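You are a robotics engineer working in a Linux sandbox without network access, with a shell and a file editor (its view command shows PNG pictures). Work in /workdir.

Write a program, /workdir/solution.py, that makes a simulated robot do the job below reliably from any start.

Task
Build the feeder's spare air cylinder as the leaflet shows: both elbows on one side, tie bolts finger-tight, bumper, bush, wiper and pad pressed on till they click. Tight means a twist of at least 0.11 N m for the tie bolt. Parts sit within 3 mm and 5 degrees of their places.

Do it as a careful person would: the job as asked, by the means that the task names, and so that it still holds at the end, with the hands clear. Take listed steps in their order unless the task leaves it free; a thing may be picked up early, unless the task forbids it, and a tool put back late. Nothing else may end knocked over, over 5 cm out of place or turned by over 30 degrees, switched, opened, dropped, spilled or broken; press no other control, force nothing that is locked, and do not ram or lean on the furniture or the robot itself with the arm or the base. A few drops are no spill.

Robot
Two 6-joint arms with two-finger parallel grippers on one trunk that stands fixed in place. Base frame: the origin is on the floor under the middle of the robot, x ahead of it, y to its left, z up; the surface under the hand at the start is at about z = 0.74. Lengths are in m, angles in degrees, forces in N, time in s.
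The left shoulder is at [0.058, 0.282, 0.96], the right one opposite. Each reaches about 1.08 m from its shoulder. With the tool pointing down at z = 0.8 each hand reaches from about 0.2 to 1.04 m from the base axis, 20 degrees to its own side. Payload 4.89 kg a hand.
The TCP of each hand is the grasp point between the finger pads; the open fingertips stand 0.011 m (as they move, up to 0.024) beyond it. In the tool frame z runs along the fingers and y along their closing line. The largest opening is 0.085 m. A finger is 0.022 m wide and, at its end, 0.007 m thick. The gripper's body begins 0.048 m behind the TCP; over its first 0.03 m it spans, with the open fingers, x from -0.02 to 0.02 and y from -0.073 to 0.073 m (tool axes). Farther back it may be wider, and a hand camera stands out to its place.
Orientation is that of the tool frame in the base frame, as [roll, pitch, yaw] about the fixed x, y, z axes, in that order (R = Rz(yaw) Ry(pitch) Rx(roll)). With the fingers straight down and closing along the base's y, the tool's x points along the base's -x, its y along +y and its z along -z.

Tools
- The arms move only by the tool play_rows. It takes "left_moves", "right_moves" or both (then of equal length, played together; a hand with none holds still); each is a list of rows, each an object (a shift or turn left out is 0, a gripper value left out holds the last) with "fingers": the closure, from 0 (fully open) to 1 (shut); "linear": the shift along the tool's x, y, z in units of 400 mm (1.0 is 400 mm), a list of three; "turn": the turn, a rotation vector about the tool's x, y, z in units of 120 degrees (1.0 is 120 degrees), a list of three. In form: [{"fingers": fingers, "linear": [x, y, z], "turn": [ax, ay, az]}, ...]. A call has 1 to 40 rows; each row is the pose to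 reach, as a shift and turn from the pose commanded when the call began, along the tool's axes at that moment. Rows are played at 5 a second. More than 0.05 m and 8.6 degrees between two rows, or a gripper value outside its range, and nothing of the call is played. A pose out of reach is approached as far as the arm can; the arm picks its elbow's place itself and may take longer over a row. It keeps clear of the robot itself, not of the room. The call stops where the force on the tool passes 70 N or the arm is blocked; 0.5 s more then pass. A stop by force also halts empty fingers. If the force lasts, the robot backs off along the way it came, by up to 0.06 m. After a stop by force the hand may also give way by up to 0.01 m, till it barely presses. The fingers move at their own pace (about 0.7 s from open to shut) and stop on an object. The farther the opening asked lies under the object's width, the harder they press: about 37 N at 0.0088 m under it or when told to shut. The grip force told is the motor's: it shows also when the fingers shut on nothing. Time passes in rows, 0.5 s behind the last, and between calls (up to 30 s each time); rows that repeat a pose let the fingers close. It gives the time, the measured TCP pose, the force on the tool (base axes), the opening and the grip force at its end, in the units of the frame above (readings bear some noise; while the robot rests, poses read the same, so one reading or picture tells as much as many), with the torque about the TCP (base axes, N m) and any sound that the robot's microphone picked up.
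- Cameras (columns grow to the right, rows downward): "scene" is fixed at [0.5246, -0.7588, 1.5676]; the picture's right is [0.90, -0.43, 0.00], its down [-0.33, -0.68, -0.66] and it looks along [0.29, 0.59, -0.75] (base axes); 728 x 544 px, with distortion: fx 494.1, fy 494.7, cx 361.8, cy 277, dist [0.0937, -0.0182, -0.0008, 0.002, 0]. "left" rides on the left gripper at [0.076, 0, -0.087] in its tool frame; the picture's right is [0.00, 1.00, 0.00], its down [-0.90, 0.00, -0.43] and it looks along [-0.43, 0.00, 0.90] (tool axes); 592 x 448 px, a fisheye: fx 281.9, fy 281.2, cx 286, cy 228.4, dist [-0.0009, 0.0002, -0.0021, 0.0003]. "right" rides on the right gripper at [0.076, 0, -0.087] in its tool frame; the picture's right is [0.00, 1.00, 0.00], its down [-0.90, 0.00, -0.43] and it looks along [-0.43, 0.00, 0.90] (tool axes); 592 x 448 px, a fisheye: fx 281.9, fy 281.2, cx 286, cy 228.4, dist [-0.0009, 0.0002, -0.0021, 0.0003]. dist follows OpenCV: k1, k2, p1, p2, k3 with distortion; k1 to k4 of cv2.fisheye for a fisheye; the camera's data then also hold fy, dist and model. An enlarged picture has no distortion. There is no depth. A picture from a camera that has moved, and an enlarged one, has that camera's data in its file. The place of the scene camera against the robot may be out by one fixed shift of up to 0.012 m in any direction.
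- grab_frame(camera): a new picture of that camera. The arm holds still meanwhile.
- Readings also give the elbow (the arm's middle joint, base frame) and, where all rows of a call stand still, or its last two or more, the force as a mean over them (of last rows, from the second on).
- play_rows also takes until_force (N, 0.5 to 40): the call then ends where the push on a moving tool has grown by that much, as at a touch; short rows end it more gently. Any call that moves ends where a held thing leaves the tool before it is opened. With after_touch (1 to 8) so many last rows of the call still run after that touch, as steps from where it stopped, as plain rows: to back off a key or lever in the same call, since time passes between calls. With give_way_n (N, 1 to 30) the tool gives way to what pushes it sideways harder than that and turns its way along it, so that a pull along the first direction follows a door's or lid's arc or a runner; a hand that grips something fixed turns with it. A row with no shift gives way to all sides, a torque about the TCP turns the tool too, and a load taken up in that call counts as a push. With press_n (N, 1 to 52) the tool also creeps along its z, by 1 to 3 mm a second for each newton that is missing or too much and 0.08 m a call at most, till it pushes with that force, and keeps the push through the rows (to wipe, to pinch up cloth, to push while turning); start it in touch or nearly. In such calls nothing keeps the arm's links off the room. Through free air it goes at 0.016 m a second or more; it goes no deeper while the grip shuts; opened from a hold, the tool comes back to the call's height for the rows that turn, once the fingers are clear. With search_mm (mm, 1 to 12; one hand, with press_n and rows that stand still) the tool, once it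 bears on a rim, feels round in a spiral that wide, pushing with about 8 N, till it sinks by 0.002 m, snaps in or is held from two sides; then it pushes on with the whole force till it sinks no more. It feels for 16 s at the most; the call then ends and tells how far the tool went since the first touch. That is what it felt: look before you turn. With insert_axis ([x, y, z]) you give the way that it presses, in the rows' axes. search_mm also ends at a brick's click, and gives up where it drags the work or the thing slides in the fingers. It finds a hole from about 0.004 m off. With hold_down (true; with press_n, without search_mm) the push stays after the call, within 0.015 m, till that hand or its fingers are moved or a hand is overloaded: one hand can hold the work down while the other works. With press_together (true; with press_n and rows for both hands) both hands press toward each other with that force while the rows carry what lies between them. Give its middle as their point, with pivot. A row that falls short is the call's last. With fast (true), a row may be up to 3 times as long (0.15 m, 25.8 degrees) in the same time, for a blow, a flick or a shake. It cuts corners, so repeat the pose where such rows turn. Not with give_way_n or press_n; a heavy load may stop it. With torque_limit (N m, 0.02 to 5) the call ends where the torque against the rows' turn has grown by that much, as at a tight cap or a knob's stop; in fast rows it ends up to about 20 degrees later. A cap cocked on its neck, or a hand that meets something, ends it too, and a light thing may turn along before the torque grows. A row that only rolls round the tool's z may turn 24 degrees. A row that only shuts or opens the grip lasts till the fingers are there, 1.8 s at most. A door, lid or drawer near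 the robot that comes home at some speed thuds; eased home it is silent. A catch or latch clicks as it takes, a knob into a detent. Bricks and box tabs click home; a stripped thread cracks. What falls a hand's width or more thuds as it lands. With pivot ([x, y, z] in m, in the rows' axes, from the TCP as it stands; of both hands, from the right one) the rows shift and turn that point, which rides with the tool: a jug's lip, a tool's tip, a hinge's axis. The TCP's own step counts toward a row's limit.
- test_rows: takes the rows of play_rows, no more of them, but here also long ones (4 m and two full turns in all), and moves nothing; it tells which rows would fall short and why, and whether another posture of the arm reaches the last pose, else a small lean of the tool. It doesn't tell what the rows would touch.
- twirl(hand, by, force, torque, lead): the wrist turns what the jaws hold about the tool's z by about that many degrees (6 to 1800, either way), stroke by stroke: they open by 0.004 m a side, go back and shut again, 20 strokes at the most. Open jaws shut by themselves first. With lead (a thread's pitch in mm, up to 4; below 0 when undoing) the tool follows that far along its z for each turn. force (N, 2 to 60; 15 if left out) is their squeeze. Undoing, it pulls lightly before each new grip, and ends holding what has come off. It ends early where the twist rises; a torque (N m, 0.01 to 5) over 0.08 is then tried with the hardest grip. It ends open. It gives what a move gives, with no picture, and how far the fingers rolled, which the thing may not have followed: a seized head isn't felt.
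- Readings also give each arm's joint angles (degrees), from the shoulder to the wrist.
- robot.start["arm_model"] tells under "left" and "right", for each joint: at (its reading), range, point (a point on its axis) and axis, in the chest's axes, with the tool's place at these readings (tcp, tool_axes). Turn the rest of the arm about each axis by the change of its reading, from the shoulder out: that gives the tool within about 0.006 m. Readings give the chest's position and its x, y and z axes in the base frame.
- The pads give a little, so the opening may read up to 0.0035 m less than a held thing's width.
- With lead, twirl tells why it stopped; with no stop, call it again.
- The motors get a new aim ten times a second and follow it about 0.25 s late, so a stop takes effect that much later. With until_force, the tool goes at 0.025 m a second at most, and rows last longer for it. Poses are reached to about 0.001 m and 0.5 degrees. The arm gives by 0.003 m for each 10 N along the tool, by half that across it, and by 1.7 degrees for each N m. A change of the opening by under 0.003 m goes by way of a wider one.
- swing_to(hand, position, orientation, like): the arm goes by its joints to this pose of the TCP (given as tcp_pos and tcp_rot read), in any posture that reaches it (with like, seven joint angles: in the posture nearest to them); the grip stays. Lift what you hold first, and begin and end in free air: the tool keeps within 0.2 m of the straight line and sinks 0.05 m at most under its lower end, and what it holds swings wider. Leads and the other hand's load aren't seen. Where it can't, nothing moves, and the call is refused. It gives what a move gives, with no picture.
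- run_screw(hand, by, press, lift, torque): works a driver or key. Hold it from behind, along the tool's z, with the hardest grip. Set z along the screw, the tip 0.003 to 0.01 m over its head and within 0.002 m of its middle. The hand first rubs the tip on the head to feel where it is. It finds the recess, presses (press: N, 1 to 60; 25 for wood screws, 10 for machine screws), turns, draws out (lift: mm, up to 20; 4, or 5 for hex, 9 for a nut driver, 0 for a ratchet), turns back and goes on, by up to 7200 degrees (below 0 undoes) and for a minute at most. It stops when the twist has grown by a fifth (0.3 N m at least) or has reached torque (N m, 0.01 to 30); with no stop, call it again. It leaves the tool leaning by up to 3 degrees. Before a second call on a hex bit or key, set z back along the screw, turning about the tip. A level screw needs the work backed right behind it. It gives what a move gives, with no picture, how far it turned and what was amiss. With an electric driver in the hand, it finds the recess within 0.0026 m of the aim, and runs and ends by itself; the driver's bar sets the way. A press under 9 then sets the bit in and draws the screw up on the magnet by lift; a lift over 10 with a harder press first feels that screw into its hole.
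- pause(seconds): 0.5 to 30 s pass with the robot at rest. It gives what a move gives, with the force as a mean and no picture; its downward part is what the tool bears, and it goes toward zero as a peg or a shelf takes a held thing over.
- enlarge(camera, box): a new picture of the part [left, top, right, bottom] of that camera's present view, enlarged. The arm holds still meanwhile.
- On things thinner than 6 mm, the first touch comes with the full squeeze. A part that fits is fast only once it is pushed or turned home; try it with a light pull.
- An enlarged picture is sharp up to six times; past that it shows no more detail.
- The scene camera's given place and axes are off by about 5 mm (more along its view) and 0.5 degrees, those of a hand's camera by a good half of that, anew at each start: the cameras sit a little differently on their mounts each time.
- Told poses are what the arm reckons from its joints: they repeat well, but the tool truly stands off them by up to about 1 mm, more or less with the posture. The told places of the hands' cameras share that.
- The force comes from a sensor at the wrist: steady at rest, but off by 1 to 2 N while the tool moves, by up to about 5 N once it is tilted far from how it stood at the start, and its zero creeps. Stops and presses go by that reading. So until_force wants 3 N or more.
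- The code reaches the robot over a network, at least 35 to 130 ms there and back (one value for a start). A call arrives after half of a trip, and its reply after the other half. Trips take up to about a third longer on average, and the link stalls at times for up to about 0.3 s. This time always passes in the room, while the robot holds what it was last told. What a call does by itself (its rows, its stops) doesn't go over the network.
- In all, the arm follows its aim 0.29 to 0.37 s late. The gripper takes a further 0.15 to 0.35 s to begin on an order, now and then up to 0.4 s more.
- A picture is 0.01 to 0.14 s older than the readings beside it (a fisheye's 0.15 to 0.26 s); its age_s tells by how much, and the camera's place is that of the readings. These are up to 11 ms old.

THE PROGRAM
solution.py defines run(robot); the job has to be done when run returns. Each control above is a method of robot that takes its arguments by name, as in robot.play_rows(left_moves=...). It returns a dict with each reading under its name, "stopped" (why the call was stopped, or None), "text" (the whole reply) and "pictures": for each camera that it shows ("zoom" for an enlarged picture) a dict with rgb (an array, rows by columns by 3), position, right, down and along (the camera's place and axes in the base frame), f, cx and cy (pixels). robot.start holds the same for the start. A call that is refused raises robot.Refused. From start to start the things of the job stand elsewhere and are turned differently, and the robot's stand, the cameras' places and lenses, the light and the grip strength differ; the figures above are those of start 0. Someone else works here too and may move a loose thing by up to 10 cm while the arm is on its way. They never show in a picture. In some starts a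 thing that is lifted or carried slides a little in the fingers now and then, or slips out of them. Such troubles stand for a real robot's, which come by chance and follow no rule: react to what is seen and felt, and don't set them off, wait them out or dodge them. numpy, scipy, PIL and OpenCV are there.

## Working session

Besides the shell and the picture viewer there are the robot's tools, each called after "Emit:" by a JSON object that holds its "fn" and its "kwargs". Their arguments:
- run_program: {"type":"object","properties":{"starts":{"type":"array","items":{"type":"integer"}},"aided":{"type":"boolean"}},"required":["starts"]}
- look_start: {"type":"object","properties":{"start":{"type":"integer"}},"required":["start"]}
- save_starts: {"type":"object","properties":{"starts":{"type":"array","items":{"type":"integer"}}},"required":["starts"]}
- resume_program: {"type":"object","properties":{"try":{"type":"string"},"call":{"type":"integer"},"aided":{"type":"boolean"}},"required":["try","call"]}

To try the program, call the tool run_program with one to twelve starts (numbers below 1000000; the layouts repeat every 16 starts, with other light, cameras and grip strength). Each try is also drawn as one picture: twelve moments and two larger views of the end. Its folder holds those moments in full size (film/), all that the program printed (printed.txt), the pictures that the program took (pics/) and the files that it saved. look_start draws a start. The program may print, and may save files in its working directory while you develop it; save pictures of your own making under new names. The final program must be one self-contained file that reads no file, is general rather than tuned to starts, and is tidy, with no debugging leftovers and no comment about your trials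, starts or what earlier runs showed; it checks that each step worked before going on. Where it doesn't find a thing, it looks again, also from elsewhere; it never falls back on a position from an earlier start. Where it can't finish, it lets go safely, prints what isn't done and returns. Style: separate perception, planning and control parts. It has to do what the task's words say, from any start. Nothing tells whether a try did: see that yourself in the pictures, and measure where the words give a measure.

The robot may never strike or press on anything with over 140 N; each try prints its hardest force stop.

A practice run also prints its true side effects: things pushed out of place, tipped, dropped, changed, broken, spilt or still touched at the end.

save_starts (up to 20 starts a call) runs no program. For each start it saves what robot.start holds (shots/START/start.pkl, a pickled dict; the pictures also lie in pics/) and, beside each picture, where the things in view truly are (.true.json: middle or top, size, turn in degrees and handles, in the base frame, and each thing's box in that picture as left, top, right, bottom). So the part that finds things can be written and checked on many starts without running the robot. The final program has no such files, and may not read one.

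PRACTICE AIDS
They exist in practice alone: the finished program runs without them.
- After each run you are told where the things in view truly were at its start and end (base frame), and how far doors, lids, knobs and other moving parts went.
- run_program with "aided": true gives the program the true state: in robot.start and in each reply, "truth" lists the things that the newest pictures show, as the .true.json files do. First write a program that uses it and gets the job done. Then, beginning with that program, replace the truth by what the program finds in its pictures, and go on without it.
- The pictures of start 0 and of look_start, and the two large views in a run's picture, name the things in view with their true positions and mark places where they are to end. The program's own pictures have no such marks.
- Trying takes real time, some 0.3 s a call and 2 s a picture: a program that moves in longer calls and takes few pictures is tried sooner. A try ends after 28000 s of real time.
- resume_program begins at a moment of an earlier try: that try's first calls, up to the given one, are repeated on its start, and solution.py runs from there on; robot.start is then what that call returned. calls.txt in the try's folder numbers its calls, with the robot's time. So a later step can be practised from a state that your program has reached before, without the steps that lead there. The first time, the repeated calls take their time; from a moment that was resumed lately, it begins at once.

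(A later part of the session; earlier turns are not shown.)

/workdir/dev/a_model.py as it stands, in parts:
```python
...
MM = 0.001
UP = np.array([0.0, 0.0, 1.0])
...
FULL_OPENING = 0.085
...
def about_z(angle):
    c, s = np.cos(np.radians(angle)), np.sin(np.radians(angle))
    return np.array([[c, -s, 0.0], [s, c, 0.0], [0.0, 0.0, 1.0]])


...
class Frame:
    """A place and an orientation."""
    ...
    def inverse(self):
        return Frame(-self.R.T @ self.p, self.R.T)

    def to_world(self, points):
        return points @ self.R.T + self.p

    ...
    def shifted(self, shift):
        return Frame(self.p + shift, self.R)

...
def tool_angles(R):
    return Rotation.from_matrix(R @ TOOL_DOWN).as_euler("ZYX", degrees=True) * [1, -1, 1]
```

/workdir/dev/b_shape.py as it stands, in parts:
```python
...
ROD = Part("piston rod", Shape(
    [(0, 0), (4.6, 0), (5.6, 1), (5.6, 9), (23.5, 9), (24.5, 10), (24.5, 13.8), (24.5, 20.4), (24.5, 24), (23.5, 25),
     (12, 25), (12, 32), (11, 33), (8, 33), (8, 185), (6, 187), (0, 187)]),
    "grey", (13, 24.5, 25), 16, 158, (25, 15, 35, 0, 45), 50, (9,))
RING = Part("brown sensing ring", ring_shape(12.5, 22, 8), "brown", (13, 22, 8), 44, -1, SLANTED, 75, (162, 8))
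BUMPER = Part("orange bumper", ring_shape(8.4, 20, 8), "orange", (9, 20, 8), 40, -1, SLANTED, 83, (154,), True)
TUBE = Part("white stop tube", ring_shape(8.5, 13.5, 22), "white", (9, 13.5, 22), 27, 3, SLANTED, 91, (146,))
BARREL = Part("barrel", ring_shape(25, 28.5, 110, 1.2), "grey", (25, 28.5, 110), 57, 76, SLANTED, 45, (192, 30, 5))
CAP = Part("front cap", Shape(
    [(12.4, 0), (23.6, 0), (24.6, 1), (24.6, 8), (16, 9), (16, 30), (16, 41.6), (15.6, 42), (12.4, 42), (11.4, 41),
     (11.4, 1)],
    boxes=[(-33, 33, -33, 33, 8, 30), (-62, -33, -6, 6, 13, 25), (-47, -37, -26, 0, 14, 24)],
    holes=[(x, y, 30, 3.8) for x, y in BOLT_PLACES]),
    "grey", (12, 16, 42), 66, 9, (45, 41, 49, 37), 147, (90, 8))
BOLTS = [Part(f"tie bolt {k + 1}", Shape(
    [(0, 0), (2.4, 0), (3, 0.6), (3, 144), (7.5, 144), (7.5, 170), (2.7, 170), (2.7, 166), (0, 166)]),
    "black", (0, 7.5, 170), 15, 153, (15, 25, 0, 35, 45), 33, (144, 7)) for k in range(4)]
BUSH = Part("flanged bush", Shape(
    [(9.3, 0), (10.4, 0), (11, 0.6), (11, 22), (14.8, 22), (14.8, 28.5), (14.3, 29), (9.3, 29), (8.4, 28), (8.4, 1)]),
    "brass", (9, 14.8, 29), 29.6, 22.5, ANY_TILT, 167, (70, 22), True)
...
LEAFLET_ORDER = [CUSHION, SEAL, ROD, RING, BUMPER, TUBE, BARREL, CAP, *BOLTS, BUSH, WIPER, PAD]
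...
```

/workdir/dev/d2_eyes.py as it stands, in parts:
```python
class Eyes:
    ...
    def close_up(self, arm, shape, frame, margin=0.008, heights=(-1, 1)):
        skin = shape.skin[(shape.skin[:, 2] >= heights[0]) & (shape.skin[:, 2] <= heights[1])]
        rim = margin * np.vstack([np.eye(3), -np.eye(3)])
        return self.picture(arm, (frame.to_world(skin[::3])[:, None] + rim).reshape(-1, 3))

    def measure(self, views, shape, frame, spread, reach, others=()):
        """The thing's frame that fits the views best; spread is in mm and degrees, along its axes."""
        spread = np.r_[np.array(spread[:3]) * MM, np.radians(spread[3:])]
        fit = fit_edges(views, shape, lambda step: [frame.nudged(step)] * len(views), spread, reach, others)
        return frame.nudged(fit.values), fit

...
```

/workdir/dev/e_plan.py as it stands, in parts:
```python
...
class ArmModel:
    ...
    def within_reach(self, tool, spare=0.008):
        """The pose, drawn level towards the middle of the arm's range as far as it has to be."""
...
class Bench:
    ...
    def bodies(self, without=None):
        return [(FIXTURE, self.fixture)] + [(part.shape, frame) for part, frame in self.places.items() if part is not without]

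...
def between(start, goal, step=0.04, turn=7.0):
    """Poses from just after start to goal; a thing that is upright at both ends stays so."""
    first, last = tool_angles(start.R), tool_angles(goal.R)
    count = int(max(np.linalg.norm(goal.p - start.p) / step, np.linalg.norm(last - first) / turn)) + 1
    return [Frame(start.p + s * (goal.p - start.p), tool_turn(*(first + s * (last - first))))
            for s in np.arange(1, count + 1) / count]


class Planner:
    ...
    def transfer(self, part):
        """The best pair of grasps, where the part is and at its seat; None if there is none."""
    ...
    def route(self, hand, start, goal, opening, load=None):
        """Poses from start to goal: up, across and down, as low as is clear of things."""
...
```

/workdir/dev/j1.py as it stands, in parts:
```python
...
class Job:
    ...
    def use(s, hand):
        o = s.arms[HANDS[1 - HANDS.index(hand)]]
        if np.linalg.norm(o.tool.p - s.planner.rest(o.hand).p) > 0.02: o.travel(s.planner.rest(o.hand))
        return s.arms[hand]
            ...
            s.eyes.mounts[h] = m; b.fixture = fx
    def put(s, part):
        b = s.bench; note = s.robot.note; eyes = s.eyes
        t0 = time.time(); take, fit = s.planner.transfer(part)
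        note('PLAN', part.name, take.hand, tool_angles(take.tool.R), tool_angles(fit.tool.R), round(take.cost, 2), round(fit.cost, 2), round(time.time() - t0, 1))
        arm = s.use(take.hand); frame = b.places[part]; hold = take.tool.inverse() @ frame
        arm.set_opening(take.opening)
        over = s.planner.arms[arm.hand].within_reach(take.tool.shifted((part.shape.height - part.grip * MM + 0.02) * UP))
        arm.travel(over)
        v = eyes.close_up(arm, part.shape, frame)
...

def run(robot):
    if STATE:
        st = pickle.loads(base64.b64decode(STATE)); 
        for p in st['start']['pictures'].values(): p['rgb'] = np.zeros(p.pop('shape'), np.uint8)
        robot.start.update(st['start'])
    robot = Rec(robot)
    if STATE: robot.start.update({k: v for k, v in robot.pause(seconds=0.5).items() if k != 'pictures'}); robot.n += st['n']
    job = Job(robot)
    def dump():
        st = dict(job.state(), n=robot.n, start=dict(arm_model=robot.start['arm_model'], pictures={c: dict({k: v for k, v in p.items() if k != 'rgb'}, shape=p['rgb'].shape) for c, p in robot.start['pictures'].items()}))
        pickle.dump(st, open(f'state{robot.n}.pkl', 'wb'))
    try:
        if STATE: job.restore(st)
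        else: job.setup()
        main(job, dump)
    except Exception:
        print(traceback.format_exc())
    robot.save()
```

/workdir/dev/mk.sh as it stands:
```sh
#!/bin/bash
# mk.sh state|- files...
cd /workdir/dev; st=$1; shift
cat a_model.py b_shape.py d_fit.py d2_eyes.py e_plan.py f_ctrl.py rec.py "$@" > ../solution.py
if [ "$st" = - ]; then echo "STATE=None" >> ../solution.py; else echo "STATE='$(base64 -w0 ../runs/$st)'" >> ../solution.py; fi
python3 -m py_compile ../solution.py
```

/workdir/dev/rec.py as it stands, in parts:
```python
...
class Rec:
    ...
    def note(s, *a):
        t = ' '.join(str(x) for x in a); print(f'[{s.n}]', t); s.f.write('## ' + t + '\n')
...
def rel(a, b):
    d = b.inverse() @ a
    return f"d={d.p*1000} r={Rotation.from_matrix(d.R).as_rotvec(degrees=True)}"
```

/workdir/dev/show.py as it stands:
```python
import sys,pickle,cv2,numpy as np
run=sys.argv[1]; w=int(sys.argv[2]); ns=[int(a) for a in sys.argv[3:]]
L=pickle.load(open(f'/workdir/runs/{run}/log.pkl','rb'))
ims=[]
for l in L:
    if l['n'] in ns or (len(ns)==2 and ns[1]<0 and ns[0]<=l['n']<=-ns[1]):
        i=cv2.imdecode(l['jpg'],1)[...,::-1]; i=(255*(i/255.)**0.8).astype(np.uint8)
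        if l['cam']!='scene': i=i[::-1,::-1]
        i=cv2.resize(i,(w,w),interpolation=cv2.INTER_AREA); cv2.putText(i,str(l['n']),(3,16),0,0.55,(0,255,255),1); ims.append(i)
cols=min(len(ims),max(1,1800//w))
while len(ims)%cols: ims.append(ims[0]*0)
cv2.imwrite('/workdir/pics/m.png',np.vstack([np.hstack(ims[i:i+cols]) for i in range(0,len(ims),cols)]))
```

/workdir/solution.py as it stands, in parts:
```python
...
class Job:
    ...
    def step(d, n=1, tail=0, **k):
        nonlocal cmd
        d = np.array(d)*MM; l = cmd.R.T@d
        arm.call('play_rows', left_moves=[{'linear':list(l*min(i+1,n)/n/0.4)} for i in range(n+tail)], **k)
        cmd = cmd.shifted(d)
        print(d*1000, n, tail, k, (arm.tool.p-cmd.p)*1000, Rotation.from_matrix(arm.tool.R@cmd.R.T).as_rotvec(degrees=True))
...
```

View /workdir/start0/pics/000_scene.png

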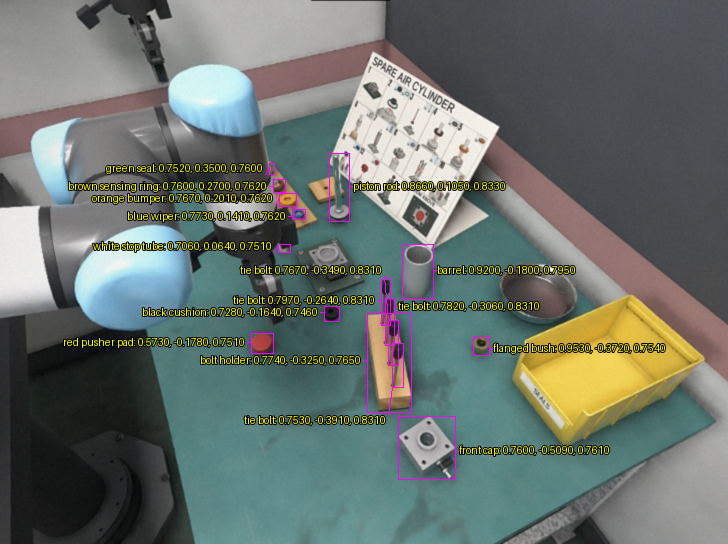

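```bash
cd /workdir; ls pics runs/*; cat runs/008_start11/trace.txt | tail -60 | cut -c1-330
```

```text
pics:
lay0.png
lay1.png
lay2.png
lay3.png
m.png
m2.png

runs/002_start0:
calls.txt
film
film.png
pics
printed.txt
solution.py

runs/003_start0:
calls.txt
film
film.png
log.pkl
pics
printed.txt
solution.py

runs/004_start0:
calls.txt
film
film.png
log.pkl
pics
printed.txt
solution.py

runs/005_start11:
calls.txt
film
film.png
log.pkl
pics
printed.txt
solution.py

runs/006_start11:
calls.txt
film
film.png
log.pkl
pics
printed.txt
solution.py

runs/007_start11:
calls.txt
film
film.png
log.pkl
pics
printed.txt
solution.py
state28.pkl
state56.pkl
state79.pkl
trace.txt

runs/008_start11:
calls.txt
film
film.png
log.pkl
pics
printed.txt
solution.py
trace.txt
66 play_rows {} l n=5 t=107.7 [0.6347, 0.3712, 0.8176] [179.8, 0.0, -165.0] F[-0.2, -0.1, -2.3] T[0.23, -0.03, 0.0] o=0.0464 g=29.3 
67 pause {'seconds': 0.5} 
## green seal None 0.0464 [ 0.6 -1.1 -7. ]
68 play_rows {} l n=1 t=110.3 [0.6348, 0.3711, 0.8176] [179.8, 0.0, -165.0] F[0.1, -0.2, -0.2] T[0.04, 0.02, -0.01] o=0.0736 g=0.0 
69 play_rows {'until_force': 4.5} l n=9 t=112.9 [0.6348, 0.3705, 0.7772] [-179.8, 0.0, -165.0] F[0.3, -0.5, 0.2] T[0.09, 0.04, 0.03] o=0.0736 g=0.1 
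70 play_rows {} l n=1 t=115.1 [0.6354, 0.3708, 0.7795] [180.0, 0.2, -164.9] F[-1.8, -0.7, 8.3] T[0.44, 0.15, 0.28] o=0.0464 g=29.3 
71 play_rows {} l n=5 t=117.5 [0.635, 0.3705, 0.8172] [-179.8, 0.0, -165.0] F[0.1, 0.1, -0.3] T[0.01, 0.01, -0.01] o=0.0 g=24.4 stopped in row 5 (left hand): the held thing left the tool; the commanded pose is now the measured one
72 pause {'seconds': 0.5} 
## green seal stopped in row 5 (left hand): the held thing left the tool; the commanded pose is now the measured one 0.0 [ 1.8  0.6 -8.5]
73 play_rows {} l n=1 t=120.3 [0.635, 0.3705, 0.8172] [-179.8, 0.0, -165.0] F[0.1, 0.3, -0.1] T[-0.02, 0.02, -0.01] o=0.0736 g=0.0 
74 play_rows {} l n=3 t=121.7 [0.635, 0.3705, 0.8773] [-179.7, 0.1, -165.0] F[0.2, 0.1, 0.0] T[0.0, 0.02, 0.0] o=0.0736 g=0.1 
75 play_rows {} l n=1 t=123.3 [0.635, 0.3704, 0.8777] [-179.7, 0.1, -165.0] F[0.0, -0.1, 0.1] T[0.04, -0.01, -0.01] o=0.0296 g=0.1 
76 play_rows {} l n=12 t=126.5 [0.7454, -0.0355, 0.9737] [179.8, 24.7, 149.8] F[-1.0, 0.0, -0.6] T[0.02, -0.12, 0.03] o=0.0296 g=0.1 
77 play_rows {'until_force': 4.5} l n=10 t=129.2 [0.746, -0.0355, 0.925] [-179.6, 25.3, 150.1] F[-1.0, -0.7, -0.3] T[0.12, -0.11, 0.08] o=0.0296 g=0.0 
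78 play_rows {} l n=1 t=130.8 [0.746, -0.0356, 0.9249] [-179.7, 25.3, 150.1] F[-1.0, -0.7, -0.3] T[0.13, -0.1, 0.08] o=0.0156 g=29.8 
79 play_rows {} l n=5 t=132.6 [0.7464, -0.0359, 0.9646] [-179.6, 25.3, 150.1] F[-1.0, -0.5, -4.4] T[0.09, -0.16, 0.05] o=0.0156 g=29.7 
80 pause {'seconds': 0.5} 
## piston rod None 0.0156 [-0.2  0.1 -4.3]
81 play_rows {'until_force': 4.5} l n=8 t=136.0 [0.7453, -0.0356, 0.9251] [179.9, 24.7, 149.9] F[-0.8, -0.4, -3.4] T[0.1, -0.07, 0.07] o=0.0156 g=29.6 
82 play_rows {} l n=1 t=137.5 [0.7454, -0.0356, 0.9251] [179.9, 24.7, 149.9] F[-1.0, -0.2, -0.2] T[0.06, -0.11, 0.05] o=0.03 g=0.0 
83 play_rows {'until_force': 4.5} l n=1 t=138.5 [0.7453, -0.0357, 0.925] [179.8, 25.2, 150.4] F[-1.0, -0.7, -0.5] T[0.12, -0.14, 0.06] o=0.03 g=0.1 
84 play_rows {} l n=1 t=140.0 [0.7453, -0.0358, 0.9242] [179.8, 25.2, 150.4] F[-0.8, -0.4, 0.0] T[0.09, -0.11, 0.07] o=0.0156 g=29.4 
85 play_rows {} l n=5 t=141.8 [0.746, -0.0361, 0.9644] [179.8, 25.2, 150.4] F[-0.9, -0.7, -4.4] T[0.13, -0.14, 0.07] o=0.0156 g=30.2 
86 pause {'seconds': 0.5} 
## piston rod None 0.0156 [-0.1 -0.3 -4.3]
87 play_rows {'until_force': 4.5} l n=8 t=145.2 [0.7458, -0.0355, 0.925] [179.8, 25.2, 149.9] F[-1.2, -0.3, -3.4] T[0.08, -0.14, 0.06] o=0.0156 g=29.9 
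88 play_rows {} l n=1 t=146.5 [0.7458, -0.0355, 0.925] [179.8, 25.2, 149.9] F[-0.9, -0.6, -0.4] T[0.12, -0.13, 0.06] o=0.0304 g=0.0 
89 play_rows {'until_force': 4.5} l n=1 t=147.5 [0.7459, -0.0354, 0.9249] [-179.6, 24.7, 150.1] F[-1.0, -0.4, -0.8] T[0.07, -0.17, 0.05] o=0.0304 g=0.0 
90 play_rows {} l n=1 t=149.0 [0.7459, -0.0354, 0.925] [-179.6, 24.7, 150.1] F[-0.9, -0.6, -0.8] T[0.1, -0.15, 0.07] o=0.0156 g=29.3 
91 play_rows {} l n=5 t=150.8 [0.7451, -0.035, 0.9646] [-179.6, 24.7, 150.1] F[-0.6, -0.2, -4.3] T[0.05, -0.1, 0.04] o=0.0156 g=29.8 
92 pause {'seconds': 0.5} 
## piston rod None 0.0156 [-0.1  0.5 -3.5]
93 play_rows {'until_force': 4.5} l n=8 t=154.2 [0.746, -0.0363, 0.925] [179.9, 25.1, 149.9] F[-1.2, -0.5, -3.4] T[0.11, -0.11, 0.08] o=0.0156 g=29.4 
94 play_rows {} l n=1 t=155.5 [0.746, -0.0363, 0.9251] [179.9, 25.1, 149.9] F[-1.2, -0.2, -0.5] T[0.07, -0.15, 0.06] o=0.03 g=0.1 
95 play_rows {} l n=4 t=157.1 [0.7459, -0.0364, 0.9842] [179.9, 25.1, 149.9] F[-1.1, -0.6, -1.1] T[0.1, -0.17, 0.06] o=0.03 g=0.1 
96 play_rows {} l n=1 t=158.5 [0.7459, -0.0364, 0.9847] [179.9, 25.1, 149.9] F[-1.1, -0.5, -1.0] T[0.1, -0.16, 0.06] o=0.058 g=0.0 
97 play_rows {} l n=11 t=161.5 [0.6227, 0.2953, 0.8304] [179.7, 45.0, 149.7] F[-1.0, -1.2, -0.9] T[0.17, -0.14, 0.18] o=0.058 g=0.0 
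98 play_rows {'until_force': 4.5} l n=11 t=164.5 [0.6225, 0.2948, 0.7799] [-179.6, 45.0, 150.2] F[-1.5, -0.7, -0.6] T[0.14, -0.16, 0.16] o=0.058 g=0.0 
99 play_rows {} l n=1 t=166.5 [0.6226, 0.2949, 0.7801] [-179.6, 45.0, 150.2] F[-1.6, -0.7, -0.6] T[0.14, -0.16, 0.15] o=0.0432 g=29.5 
100 play_rows {} l n=5 t=168.3 [0.6224, 0.2948, 0.8201] [-179.6, 44.9, 150.2] F[-1.4, -0.7, -1.8] T[0.08, -0.22, 0.11] o=0.0432 g=30.2 
101 pause {'seconds': 0.5} 
## brown sensing ring None 0.0432 [ 0.4  0.  -1.3]
102 play_rows {'until_force': 4.5} l n=8 t=171.7 [0.6226, 0.2945, 0.7802] [179.7, 44.9, 149.7] F[-1.1, -1.0, -0.8] T[0.17, -0.11, 0.15] o=0.0432 g=29.5 
103 play_rows {} l n=1 t=173.0 [0.6226, 0.2945, 0.7802] [179.7, 44.9, 149.7] F[-1.1, -0.9, -0.7] T[0.14, -0.14, 0.14] o=0.058 g=0.1 
104 play_rows {'until_force': 4.5} l n=1 t=174.0 [0.6218, 0.2951, 0.7803] [-179.6, 44.9, 150.2] F[-1.3, -1.1, -0.7] T[0.17, -0.14, 0.15] o=0.058 g=0.0 
105 play_rows {} l n=1 t=176.2 [0.6218, 0.2952, 0.7804] [-179.6, 44.9, 150.2] F[-1.1, -0.9, -0.8] T[0.15, -0.14, 0.13] o=0.0432 g=29.6 
106 play_rows {} l n=5 t=178.0 [0.6217, 0.2951, 0.82] [-179.6, 44.9, 150.2] F[-1.3, -0.7, -1.4] T[0.11, -0.19, 0.1] o=0.0432 g=29.7 
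107 pause {'seconds': 0.5} 
## brown sensing ring None 0.0432 [-0.4 -0.1 -0.8]
108 play_rows {'until_force': 4.5} l n=8 t=181.4 [0.6224, 0.2947, 0.7805] [179.9, 45.2, 150.2] F[-0.8, -1.0, -0.5] T[0.14, -0.11, 0.14] o=0.0432 g=29.6 
109 play_rows {} l n=1 t=182.7 [0.6224, 0.2947, 0.7805] [179.9, 45.2, 150.2] F[-1.2, -1.0, -0.9] T[0.14, -0.15, 0.16] o=0.0584 g=0.0 
110 play_rows {'until_force': 4.5} l n=1 t=183.7 [0.6224, 0.2947, 0.7805] [179.9, 45.2, 150.2] F[-1.0, -1.0, -0.7] T[0.14, -0.12, 0.15] o=0.0584 g=0.0 
111 play_rows {} l n=1 t=185.7 [0.6223, 0.2947, 0.7805] [180.0, 45.2, 149.9] F[-1.3, -0.7, -0.2] T[0.16, -0.1, 0.15] o=0.0432 g=29.8 
112 play_rows {} l n=5 t=187.5 [0.6222, 0.2948, 0.82] [180.0, 45.2, 149.9] F[-1.0, -0.7, -1.5] T[0.1, -0.16, 0.1] o=0.0432 g=29.2 
113 pause {'seconds': 0.5} 
## brown sensing ring None 0.0432 [ 0.1 -0.1 -1.2]
114 play_rows {'until_force': 4.5} l n=8 t=190.9 [0.6228, 0.2955, 0.7811] [180.0, 44.7, 149.9] F[-1.3, -0.6, -1.0] T[0.1, -0.14, 0.15] o=0.0432 g=29.4 
115 play_rows {} l n=1 t=192.3 [0.6227, 0.2955, 0.7811] [180.0, 44.7, 149.9] F[-1.4, -0.7, -0.7] T[0.11, -0.14, 0.17] o=0.058 g=0.1 
116 play_rows {} l n=3 t=193.7 [0.6223, 0.2953, 0.8405] [-180.0, 44.7, 150.0] F[-1.0, -0.8, -1.0] T[0.11, -0.14, 0.14] o=0.058 g=0.0 
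117 grab_frame {'camera': 'scene'} taken
```

```bash
cd /workdir; sed -n 26,42p runs/008_start11/trace.txt | cut -c1-330; echo; sed -n '/PLAN green/,/PLAN piston/p' runs/007_start11/trace.txt | cut -c1-330; cat runs/008_start11/printed.txt; python3 dev/show.py 007_start11 450 56 -80
```

```text
54 play_rows {} l n=6 t=83.2 [0.5996, 0.1008, 0.9501] [179.7, 45.1, 149.7] F[-1.4, -1.1, -1.4] T[0.12, -0.22, 0.16] o=0.0852 g=0.1 
55 play_rows {} l n=12 t=86.4 [0.5994, 0.1003, 0.85] [179.8, 45.1, 149.7] F[-1.4, -1.2, -0.8] T[0.17, -0.18, 0.18] o=0.0852 g=0.0 
56 play_rows {} l n=6 t=88.3 [0.6002, 0.1, 0.9501] [179.7, 45.1, 149.7] F[-1.2, -0.8, -1.5] T[0.09, -0.21, 0.12] o=0.0852 g=0.0 
57 play_rows {} l n=1 t=89.8 [0.6002, 0.1, 0.9501] [179.7, 45.1, 149.7] F[-1.3, -1.2, -1.6] T[0.12, -0.24, 0.15] o=0.0732 g=0.2 
58 play_rows {} l n=11 t=92.8 [0.6346, 0.3712, 0.8266] [-180.0, -0.4, -165.0] F[0.1, -0.1, 0.2] T[0.02, 0.01, 0.01] o=0.0732 g=0.1 
59 play_rows {'until_force': 4.5} l n=10 t=95.5 [0.6343, 0.3708, 0.7777] [179.9, 0.3, -165.0] F[0.1, 0.0, 0.3] T[0.01, 0.02, 0.03] o=0.0732 g=0.1 
60 play_rows {} l n=1 t=97.8 [0.6343, 0.3708, 0.7776] [179.9, 0.3, -165.0] F[0.1, 0.1, 0.6] T[0.02, 0.02, 0.03] o=0.0584 g=30.2 
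61 play_rows {} l n=5 t=99.1 [0.6348, 0.3712, 0.7932] [179.9, 0.4, -165.0] F[0.0, -0.3, -0.2] T[0.05, -0.01, 0.03] o=0.0 g=21.8 stopped in row 4 (left hand): the held thing left the tool; the commanded pose is now the measured one
62 pause {'seconds': 0.5} 
## green seal stopped in row 4 (left hand): the held thing left the tool; the commanded pose is now the measured one 0.0 [ 0.1 -0.3 -0.2]
63 play_rows {} l n=1 t=102.0 [0.6346, 0.3711, 0.7933] [179.9, 0.4, -165.0] F[0.0, -0.2, 0.2] T[0.03, 0.0, 0.01] o=0.0732 g=0.1 
64 play_rows {'until_force': 4.5} l n=4 t=103.5 [0.6348, 0.3713, 0.7775] [-179.7, 0.1, -165.0] F[0.4, 0.0, 0.7] T[0.02, 0.06, 0.03] o=0.0732 g=0.0 
65 play_rows {} l n=1 t=105.9 [0.6349, 0.371, 0.7794] [-180.0, 0.1, -164.9] F[-0.4, 1.0, 4.6] T[-0.44, -0.05, -0.07] o=0.0464 g=29.2 
66 play_rows {} l n=5 t=107.7 [0.6347, 0.3712, 0.8176] [179.8, 0.0, -165.0] F[-0.2, -0.1, -2.3] T[0.23, -0.03, 0.0] o=0.0464 g=29.3 
67 pause {'seconds': 0.5} 
## green seal None 0.0464 [ 0.6 -1.1 -7. ]
68 play_rows {} l n=1 t=110.3 [0.6348, 0.3711, 0.8176] [179.8, 0.0, -165.0] F[0.1, -0.2, -0.2] T[0.04, 0.02, -0.01] o=0.0736 g=0.0 

## PLAN green seal left [15. -0.  0.] [-29.91  -0.     0.  ] 0.0 0.06 0.2
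57 play_rows {} l n=1 t=87.7 [0.6228, -0.0392, 0.8675] [-179.7, -0.6, 150.0] F[0.2, 0.0, -0.3] T[0.01, 0.04, 0.0] o=0.0736 g=0.1 
58 play_rows {} l n=12 t=90.9 [0.634, 0.3706, 0.8015] [-179.6, 0.2, -165.1] F[-0.1, -0.6, -0.1] T[0.1, -0.02, 0.02] o=0.0736 g=0.1 
59 pause {'seconds': 0.5} 
60 enlarge {'camera': 'left', 'box': [214, 187, 354, 327]} 3.96 times; it has an f, cx and cy of its own
##  seen d=[-0.16  0.17  0.  ] r=[ 0.   -0.   -0.03] 0.81 117
61 play_rows {} l n=1 t=93.1 [0.6347, 0.3711, 0.8023] [-180.0, -0.2, -164.6] F[0.4, -0.4, 0.0] T[0.07, 0.05, 0.01] o=0.0736 g=0.1 
62 play_rows {'until_force': 4.5} l n=6 t=95.0 [0.6347, 0.371, 0.7769] [179.6, 0.1, -165.1] F[0.4, 0.0, 0.4] T[0.0, 0.06, 0.01] o=0.0736 g=0.0 
63 play_rows {} l n=1 t=96.0 [0.6347, 0.371, 0.7769] [179.6, 0.1, -165.1] F[0.3, 0.1, 0.3] T[0.0, 0.05, 0.01] o=0.0736 g=0.1 
64 play_rows {} l n=1 t=96.9 [0.6353, 0.3721, 0.7781] [179.6, 0.1, -165.1] F[-0.1, -0.2, 0.1] T[0.04, -0.01, 0.01] o=0.0736 g=0.0 
65 play_rows {} l n=1 t=97.9 [0.6347, 0.3713, 0.7769] [179.6, 0.1, -165.1] F[0.4, 0.1, -0.1] T[0.02, 0.08, 0.01] o=0.0736 g=0.0 
66 play_rows {} l n=1 t=98.8 [0.6347, 0.3713, 0.7769] [179.6, 0.1, -165.1] F[0.3, 0.2, 0.2] T[-0.01, 0.06, 0.01] o=0.0736 g=0.0 
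67 play_rows {} l n=1 t=100.9 [0.635, 0.3705, 0.7774] [179.6, 0.1, -165.1] F[0.2, -0.1, 0.2] T[0.0, 0.02, 0.0] o=0.0584 g=30.1 
##  gripped 0.0584 [ 0.2 -0.1  0.2] True
68 pause {'seconds': 0.5} 
69 enlarge {'camera': 'left', 'box': [210, 210, 356, 356]} 3.68 times; it has an f, cx and cy of its own
##  in hand, down d=[0.69 0.3  0.  ] r=[-0. -0. -0.] 0.6 80
70 play_rows {} l n=4 t=103.6 [0.6348, 0.3707, 0.7982] [179.5, 0.1, -165.1] F[0.4, -0.1, 0.2] T[0.04, 0.05, 0.02] o=0.0036 g=2.1 stopped in row 4 (left hand): the held thing left the tool; the commanded pose is now the measured one
71 play_rows {} l n=15 t=107.4 [0.6247, -0.0409, 0.826] [179.4, 0.2, 149.9] F[0.1, 0.0, 0.5] T[0.02, 0.01, 0.04] o=0.0 g=24.5 
72 pause {'seconds': 0.5} 
73 enlarge {'camera': 'left', 'box': [211, 211, 355, 355]} 3.73 times; it has an f, cx and cy of its own
##  in hand, free d=[-1.86 -0.88 -1.43] r=[-0.37 -1.23  0.  ] 0.23 22 0.0
##  in hand, level d=[-2.66 -1.33 -0.  ] r=[-0. -0.  0.] 0.22 21
74 play_rows {'until_force': 4.5} l n=2 t=110.2 [0.6277, -0.0411, 0.823] [179.8, 0.0, 149.9] F[0.0, -0.1, 0.6] T[0.02, -0.02, 0.02] o=0.0 g=24.0 stopped in row 2 (left hand): the force on the tool changed by as much as was asked; the commanded pose now lies on the row's line, as far along as the tool got
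##  touched before mouth 19 d=[-0.28  0.02 23.41] r=[-0.22  0.04 -0.09] [ 0.  -0.1  0.6]
75 play_rows {'until_force': 4.5} l n=7 t=111.3 [0.6276, -0.0411, 0.823] [179.8, 0.0, 149.9] F[0.0, -0.2, 0.9] T[0.02, -0.03, 0.0] o=0.0 g=24.0 stopped in row 3 (left hand): the force on the tool changed by as much as was asked; the commanded pose now lies on the row's line, as far along as the tool got
##  down True d=[-0.36 -0.05 23.41] r=[-0.22  0.04 -0.09] [ 0.  -0.2  0.9] 
76 play_rows {} l n=1 t=113.0 [0.6275, -0.0411, 0.823] [179.8, 0.0, 149.9] F[-0.2, -0.3, -0.1] T[0.06, -0.04, 0.02] o=0.0652 g=0.2 
77 play_rows {} l n=3 t=114.4 [0.6274, -0.0407, 0.8728] [179.8, 0.0, 149.9] F[0.0, -0.1, -0.4] T[0.02, 0.01, 0.0] o=0.0652 g=0.0 
78 pause {'seconds': 0.5} 
79 enlarge {'camera': 'left', 'box': [225, 158, 342, 275]} 4.88 times; it has an f, cx and cy of its own
##  placed d=[ 0.36 -0.41  6.67] r=[0. 0. 0.] 0.42 61 [('green seal', [0.635, 0.372, 0.76], [0.758, 0.763], 0), ('piston rod', [0.748, -0.037, 0.833], [0.74, 0.927], 0)]
## PLAN piston rod left [-30.  25.   0.] [-29.91  25.     0.  ] 0.0 0.0 0.1
[0. 0. 0.] 1 0 {} [ 0.3  0.  -0.2] [-0.05 -0.09  0.  ]
[0.3 0.  0. ] 1 0 {} [ 0.   0.  -0.1] [-0.05 -0.09  0.  ]
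[0.3 0.  0. ] 1 0 {} [ 0.5 -0.3 -0.2] [-0.05 -0.09  0.  ]
[0.3 0.  0. ] 1 0 {} [ 0.2 -0.2 -0.1] [-0.05 -0.09  0.  ]
[0.3 0.  0. ] 1 0 {} [-0.1 -0.2 -0.1] [-0.05 -0.09  0.  ]
[-0.3  0.   0. ] 1 0 {} [ 0.2 -0.2 -0.1] [-0.05 -0.09  0.  ]
[-0.3  0.   0. ] 1 0 {} [ 0.5 -0.2 -0.1] [-0.05 -0.09  0.  ]
[-0.3  0.   0. ] 1 0 {} [ 0.8 -0.2 -0.1] [-0.05 -0.09  0.  ]
[0.  0.4 0. ] 1 0 {} [ 0.  -0.2 -0.1] [-0.05 -0.09  0.  ]
[0.  0.4 0. ] 1 0 {} [ 0.2 -0.1 -0.1] [-0.05 -0.09  0.  ]
[0.  0.4 0. ] 1 0 {} [ 0.4 -0.3 -0.2] [-0.05 -0.09  0.  ]
[ 0.  -0.4  0. ] 1 0 {} [ 0.4  0.1 -0.2] [-0.05 -0.09  0.  ]
[ 0.  -0.4  0. ] 1 0 {} [ 0.  -0.1 -0.1] [-0.05 -0.09  0.  ]
[0. 0. 0.] 1 8 {} [ 0.  -0.1 -0.1] [-0.05 -0.09  0.  ]
[  0.   0. -20.] 4 0 {} [ 0.  -0.4  0.4] [-0.05 -0.09  0.  ]
[  0.   0. -20.] 4 0 {} [ 0.1 -0.1  0.7] [-0.05 -0.09  0.  ]
[  0.   0. -20.] 4 4 {} [0.2 0.  0.8] [-0.05 -0.09  0.  ]
[  0.   0. -20.] 4 0 {'until_force': 5} [ 0.  -0.1  0.7] [-0.05 -0.09  0.  ]
[ 0.5  0.  -5. ] 2 0 {} [ 0.5 -0.6  1. ] [-0.05 -0.09  0.  ]
[-0.5  0.  -5. ] 2 0 {} [ 0.5 -0.1  0.6] [-0.11 -0.05 -0.07]
[ 0.   0.5 -5. ] 2 0 {} [ 0.3 -0.6  1. ] [-0.05 -0.09  0.  ]
[ 0.  -0.5 -5. ] 2 0 {} [ 0.1 -0.3  0.3] [-0.11 -0.05 -0.07]
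[  0.   0. 100.] 4 2 {} [-0.1  0.1  0.5] [-0.05 -0.09  0.  ]
[   0.    0. -100.] 10 2 {} [-0.3 -0.4  0.4] [-0.11 -0.05 -0.07]
[  0.   0. 100.] 4 2 {} [ 0.5 -0.7  0.5] [-0.05 -0.09  0.  ]
[62] green seal stopped in row 4 (left hand): the held thing left the tool; the commanded pose is now the measured one 0.0 [ 0.1 -0.3 -0.2]
[67] green seal None 0.0464 [ 0.6 -1.1 -7. ]
[72] green seal stopped in row 5 (left hand): the held thing left the tool; the commanded pose is now the measured one 0.0 [ 1.8  0.6 -8.5]
[80] piston rod None 0.0156 [-0.2  0.1 -4.3]
[86] piston rod None 0.0156 [-0.1 -0.3 -4.3]
[92] piston rod None 0.0156 [-0.1  0.5 -3.5]
[101] brown sensing ring None 0.0432 [ 0.4  0.  -1.3]
[107] brown sensing ring None 0.0432 [-0.4 -0.1 -0.8]
[113] brown sensing ring None 0.0432 [ 0.1 -0.1 -1.2]
```

View /workdir/pics/m.png

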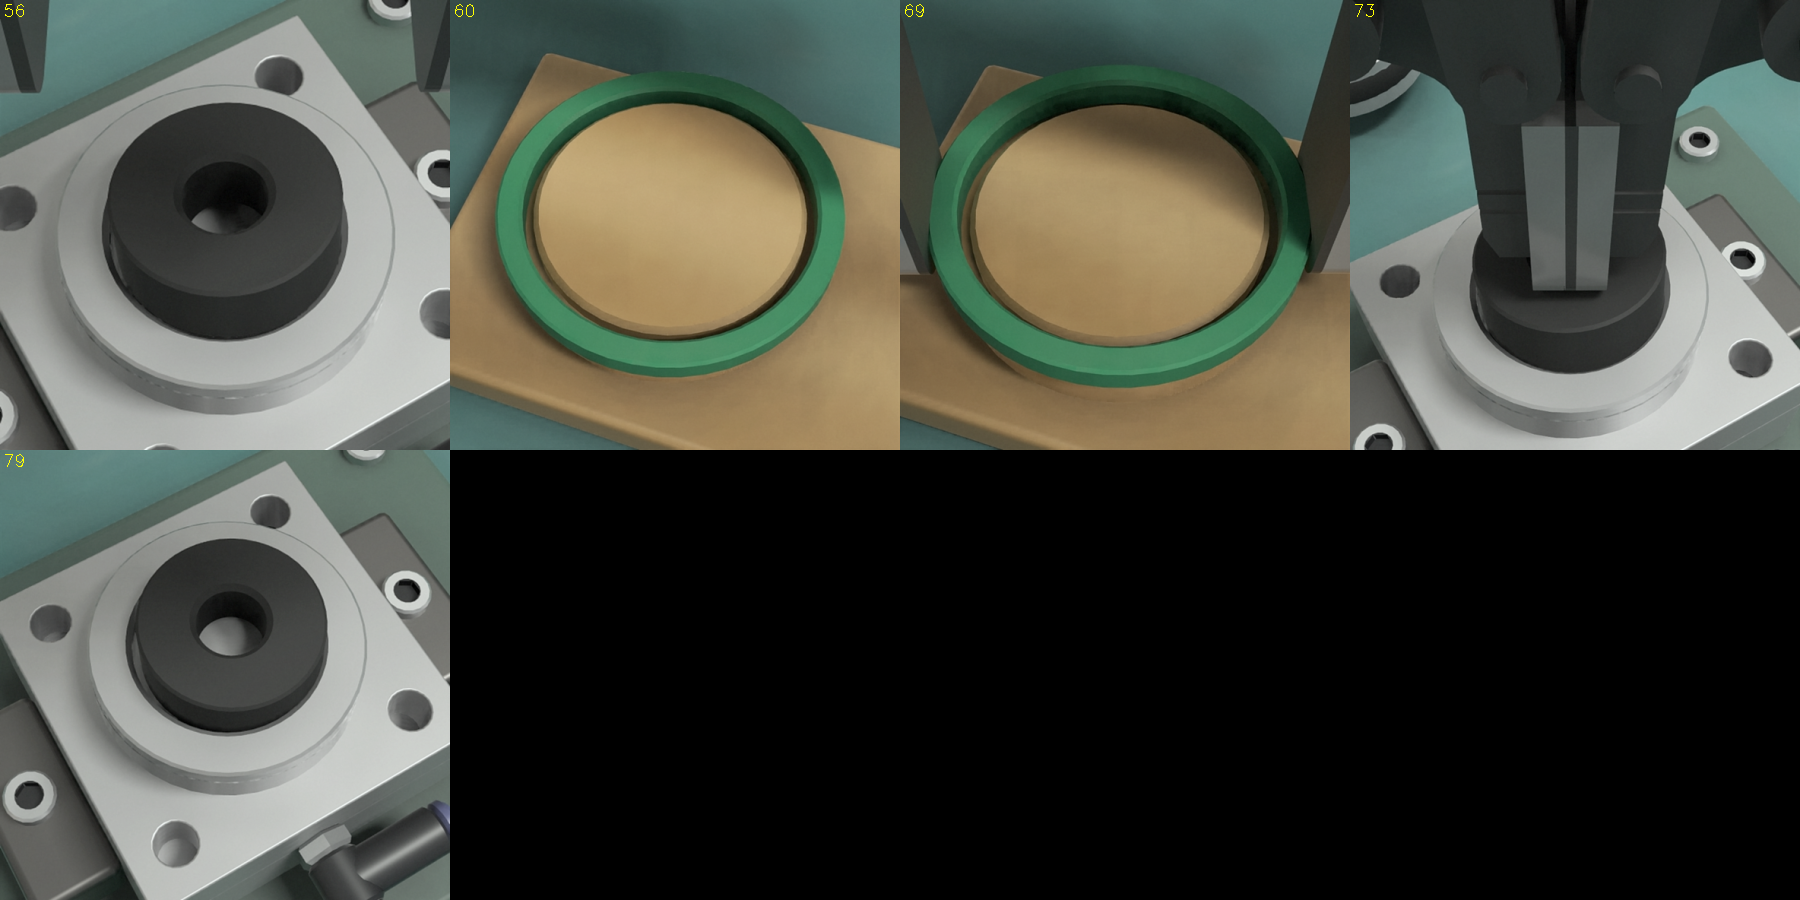

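```bash
cd /workdir/dev; cat > f_ctrl.py <<'EOF'


# ======================================================================================
# Control
# ======================================================================================

class Trouble(Exception):
    """A step did not work."""


class Slipped(Trouble):
    """The part has left the fingers."""


class Arm:
    """Moves one hand and keeps its readings. aim is the pose that the robot was last told to hold."""

    def __init__(self, robot, hand, readings, planner):
        self.robot, self.hand, self.readings, self.planner = robot, hand, readings, planner
        self.part, self.hold = None, None
        self.aim = self.tool
        self.clicks = 0

    def call(self, control, **arguments):
        reply = getattr(self.robot, control)(**arguments)
        self.readings.update(reply)
        self.clicks += "click" in reply["text"]
        return reply

    @property
    def tool(self):
        turn = Rotation.from_euler("xyz", self.readings[self.hand + "_tcp_rot"], degrees=True)
        return Frame(np.array(self.readings[self.hand + "_tcp_pos"]), turn.as_matrix())

    @property
    def opening(self):
        return self.readings[self.hand + "_opening"]

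    @property
    def force(self):
        return np.array(self.readings[self.hand + "_force"])

    @property
    def held(self):
        """Where the held part is."""
        return self.tool @ self.hold

    def holds(self, part):
        return -0.0045 < self.opening - part.width * MM < 0.002 and self.readings[self.hand + "_finger_force"] > 3

    def track_aim(self, asked, touched):
        """The joints stick a little, so a reading near the pose asked for counts only in part."""
        tool = self.tool
        shift, turn = tool.p - asked.p, Rotation.from_matrix(tool.R @ asked.R.T)
        share = np.where((np.abs(shift) > 1.5 * MM) | (touched & (UP > 0)), 1.0, 0.25)
        turn = turn if turn.magnitude() > np.radians(1.0) else Rotation.from_rotvec(0.25 * turn.as_rotvec())
        self.aim = Frame(asked.p + share * shift, turn.as_matrix() @ asked.R)

    def play(self, poses, **options):
        """Plays the poses as rows; tells why that stopped early, if it did."""
        for first in range(0, len(poses), 40):
            batch = poses[first:first + 40]
            steps = [self.aim.inverse() @ pose for pose in batch]
            rows = [{"linear": (step.p / 0.4).tolist(),
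                     "turn": (Rotation.from_matrix(step.R).as_rotvec(degrees=True) / 120).tolist()} for step in steps]
            stopped = self.call("play_rows", **{self.hand + "_moves": rows}, **options)["stopped"]
            if stopped and "now the measured one" in stopped:
                self.aim = self.tool
            else:
                self.track_aim(batch[-1], bool(stopped) or "press_n" in options)
            if self.part and not self.holds(self.part):
                raise Slipped(f"the {self.part.name} left the fingers")
            if stopped:
                return stopped
        return None

    def glide(self, goal, step=0.02, **options):
        return self.play(between(self.aim, goal, step), **options)

    def rise(self, height, step=0.02):
        return self.glide(self.aim.shifted(height * UP), step)

    def feel(self, goal, step=0.003, force=4.5):
        """Moves slowly towards goal; tells whether something was met on the way."""
        return self.glide(goal, step, until_force=force) is not None

    def travel(self, goal):
        load = self.part and (self.part.shape, self.hold)
        path = self.planner.route(self.hand, self.aim, goal, self.opening, load)
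        if path is None:
            raise Trouble("there is no clear way for the hand")
        stopped = self.play(path + path[-1:])
        if stopped or np.linalg.norm(self.tool.p - goal.p) > 0.015:
            raise Trouble(f"the hand did not arrive ({stopped or 'out of reach'})")

    def set_opening(self, opening):
        closure = float(np.clip(1 - opening / FULL_OPENING, 0, 1))
        self.call("play_rows", **{self.hand + "_moves": [{"fingers": closure}]})

    def press(self, force, rows=6, **options):
        """Pushes straight down with that force."""
        down = (-self.aim.R[2]).tolist()
        return self.play([self.aim] * rows, press_n=force, insert_axis=down, **options)

    def wait(self):
        self.call("pause", seconds=0.5)
EOF
python3 - <<'EOF'
s=open('/workdir/dev/j1.py').read()
i=s.index("    def put(s, part):")
s=s[:i]+'''    def truth(s, *names):
        return [(t['name'], t['centre'], t['foot_top_z'], t['tilt']) for t in s.robot.last['truth'] if any(t['name'] in n for n in names)]
    def take(s, part, loose=False):
        b = s.bench; note = s.robot.note; eyes = s.eyes
        t0 = time.time(); take, fit = s.planner.transfer(part)
        note('PLAN', part.name, take.hand, tool_angles(take.tool.R), tool_angles(fit.tool.R), round(take.cost, 2), round(fit.cost, 2), round(time.time() - t0, 1))
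        arm = s.use(take.hand); frame = b.places[part]; hold = take.tool.inverse() @ frame
        arm.set_opening(take.opening)
        over = s.planner.arms[arm.hand].within_reach(take.tool.shifted((part.shape.height - part.grip * MM + 0.02) * UP))
        arm.travel(over)
        v = eyes.close_up(arm, part.shape, frame)
        f, ft = eyes.measure([v], part.shape, frame, (4, 4, 3 if loose else 0.01, *([3, 3] if part in BOLTS or loose else [0.01, 0.01]), 3), 0.008, b.bodies(part))
        note(' seen', rel(f, frame), round(ft.support, 2), ft.points, s.truth(part.name))
        if part is not CAP: f = Frame(f.p, Rotation.align_vectors([f.axis], [UP])[0].as_matrix())
        b.places[part] = f
        goal = f @ hold.inverse()
        arm.glide(goal.shifted((over.p[2] - goal.p[2]) * UP))
        if arm.feel(goal, 0.005): note(' touched on the way down')
        arm.set_opening(0)
        note(' gripped', arm.opening, arm.force, arm.holds(part))
        assert arm.holds(part)
        hold = arm.tool.inverse() @ f
        hold = hold.shifted([0, -hold.to_world(np.array([0, 0, part.grip * MM]))[1], 0])
        arm.part, arm.hold = part, hold
        try: arm.glide(arm.aim.shifted((0.07 if part in BOLTS else 0.03) * f.axis), 0.01)
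        except Slipped:
            arm.part = None; note(' SLIPPED'); arm.set_opening(take.opening); arm.rise(0.03)
            return s.take(part, True)
        del b.places[part]
        return arm, take, fit
    def put(s, part):
        b = s.bench; note = s.robot.note; eyes = s.eyes
        arm, take, fit = s.take(part)
        seat = b.seat(part)
        if part is not CAP: seat = Frame(seat.p, about_z(tool_angles(fit.tool.R)[0] - tool_angles(take.tool.R)[0]))
        first = seat.shifted((part.mouths[0] + 8) * MM * UP)
        arm.travel(first @ arm.hold.inverse())
        v = eyes.close_up(arm, part.shape, arm.held, 0.004)
        g, ft = eyes.measure([v], part.shape, arm.held, (2, 2, 2, 3, 3, 1), 0.003, b.bodies())
        note(' in hand, free', rel(g, arm.held), round(ft.support, 2), ft.points, arm.opening, s.truth(part.name))
        t = 2 if part in (ROD, BARREL, *BOLTS) else 0.01
        g, ft = eyes.measure([v], part.shape, arm.held, (2, 2, 0.01, t, t, 1), 0.003, b.bodies())
        note(' in hand, level', rel(g, arm.held), round(ft.support, 2), ft.points)
        if part in (ROD, *BOLTS): arm.hold = arm.tool.inverse() @ g
        others = b.bodies() + [(part.shape, g)]
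        offset = np.zeros(3)
        if ROD in b.fitted and part not in BOLTS:
            v = eyes.close_up(arm, ROD.shape, b.places[ROD], 0.006, (0.15, 1))
            r, ft = eyes.measure([v], ROD.shape, b.places[ROD], (3, 3, 3, .01, .01, 1), 0.004, [o for o in others if o[0] is not ROD.shape])
            note(' rod top free', rel(r, b.seat(ROD)), round(ft.support, 2), ft.points)
            r, ft = eyes.measure([v], ROD.shape, b.places[ROD], (3, 3, .01, .01, .01, 1), 0.004, [o for o in others if o[0] is not ROD.shape])
            note(' rod top', rel(r, b.seat(ROD)), round(ft.support, 2), ft.points, s.truth('piston rod'))
        arm.glide(seat.shifted((part.mouths[0] + 4) * MM * UP) @ arm.hold.inverse())
        hit = arm.feel(seat.shifted(-4 * MM * UP) @ arm.hold.inverse(), 0.005, 8)
        note(' down', hit, rel(arm.held, seat), arm.force, arm.clicks)
        if hit:
            arm.press(12)
            note(' pressed', rel(arm.held, seat), arm.force, arm.clicks)
        if arm.held.p[2] - seat.p[2] > (0.012 if part in BOLTS or part.clicks else 0.004):
            arm.press(12, 2, search_mm=4)
            note(' searched', rel(arm.held, seat), arm.force, arm.clicks)
            hit = arm.feel(arm.aim.shifted((seat.p[2] - 4 * MM - arm.held.p[2]) * UP), 0.005, 8)
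            note(' down', hit, rel(arm.held, seat), arm.force, arm.clicks)
        if part.clicks:
            for n in (20, 30, 40):
                if arm.clicks: break
                arm.press(n)
                note(' pressed', n, rel(arm.held, seat), arm.force, arm.clicks)
            arm.clicks = 0
        b.places[part] = b.seat(part); b.fitted.append(part); arm.part = None
        arm.set_opening(part.width * MM + 0.008)
        arm.rise((part.mouths[0] + 10) * MM if part in (RING, BUMPER, TUBE, BUSH) else 0.13 if part in (BARREL, CAP) else 0.05)
        v = eyes.close_up(arm, part.shape, seat, 0.012)
        g, ft = eyes.measure([v], part.shape, b.seat(part), (.3, .3, 3, .01, .01, 1), 0.005, b.bodies(part))
        note(' placed', rel(g, b.seat(part)), round(ft.support, 2), ft.points, s.truth(part.name, 'piston rod'))
'''+s[s.index("\ndef run(robot):"):]
open('/workdir/dev/j1.py','w').write(s)
EOF
cat > m1.py <<'EOF'
def main(job, dump):
    for part in LEAFLET_ORDER[len(job.bench.fitted):8]:
        dump(); job.put(part)
    dump()
    job.robot.grab_frame(camera='scene')
EOF
./mk.sh 007_start11/state28.pkl j1.py m1.py
```

```text
(no output)
```

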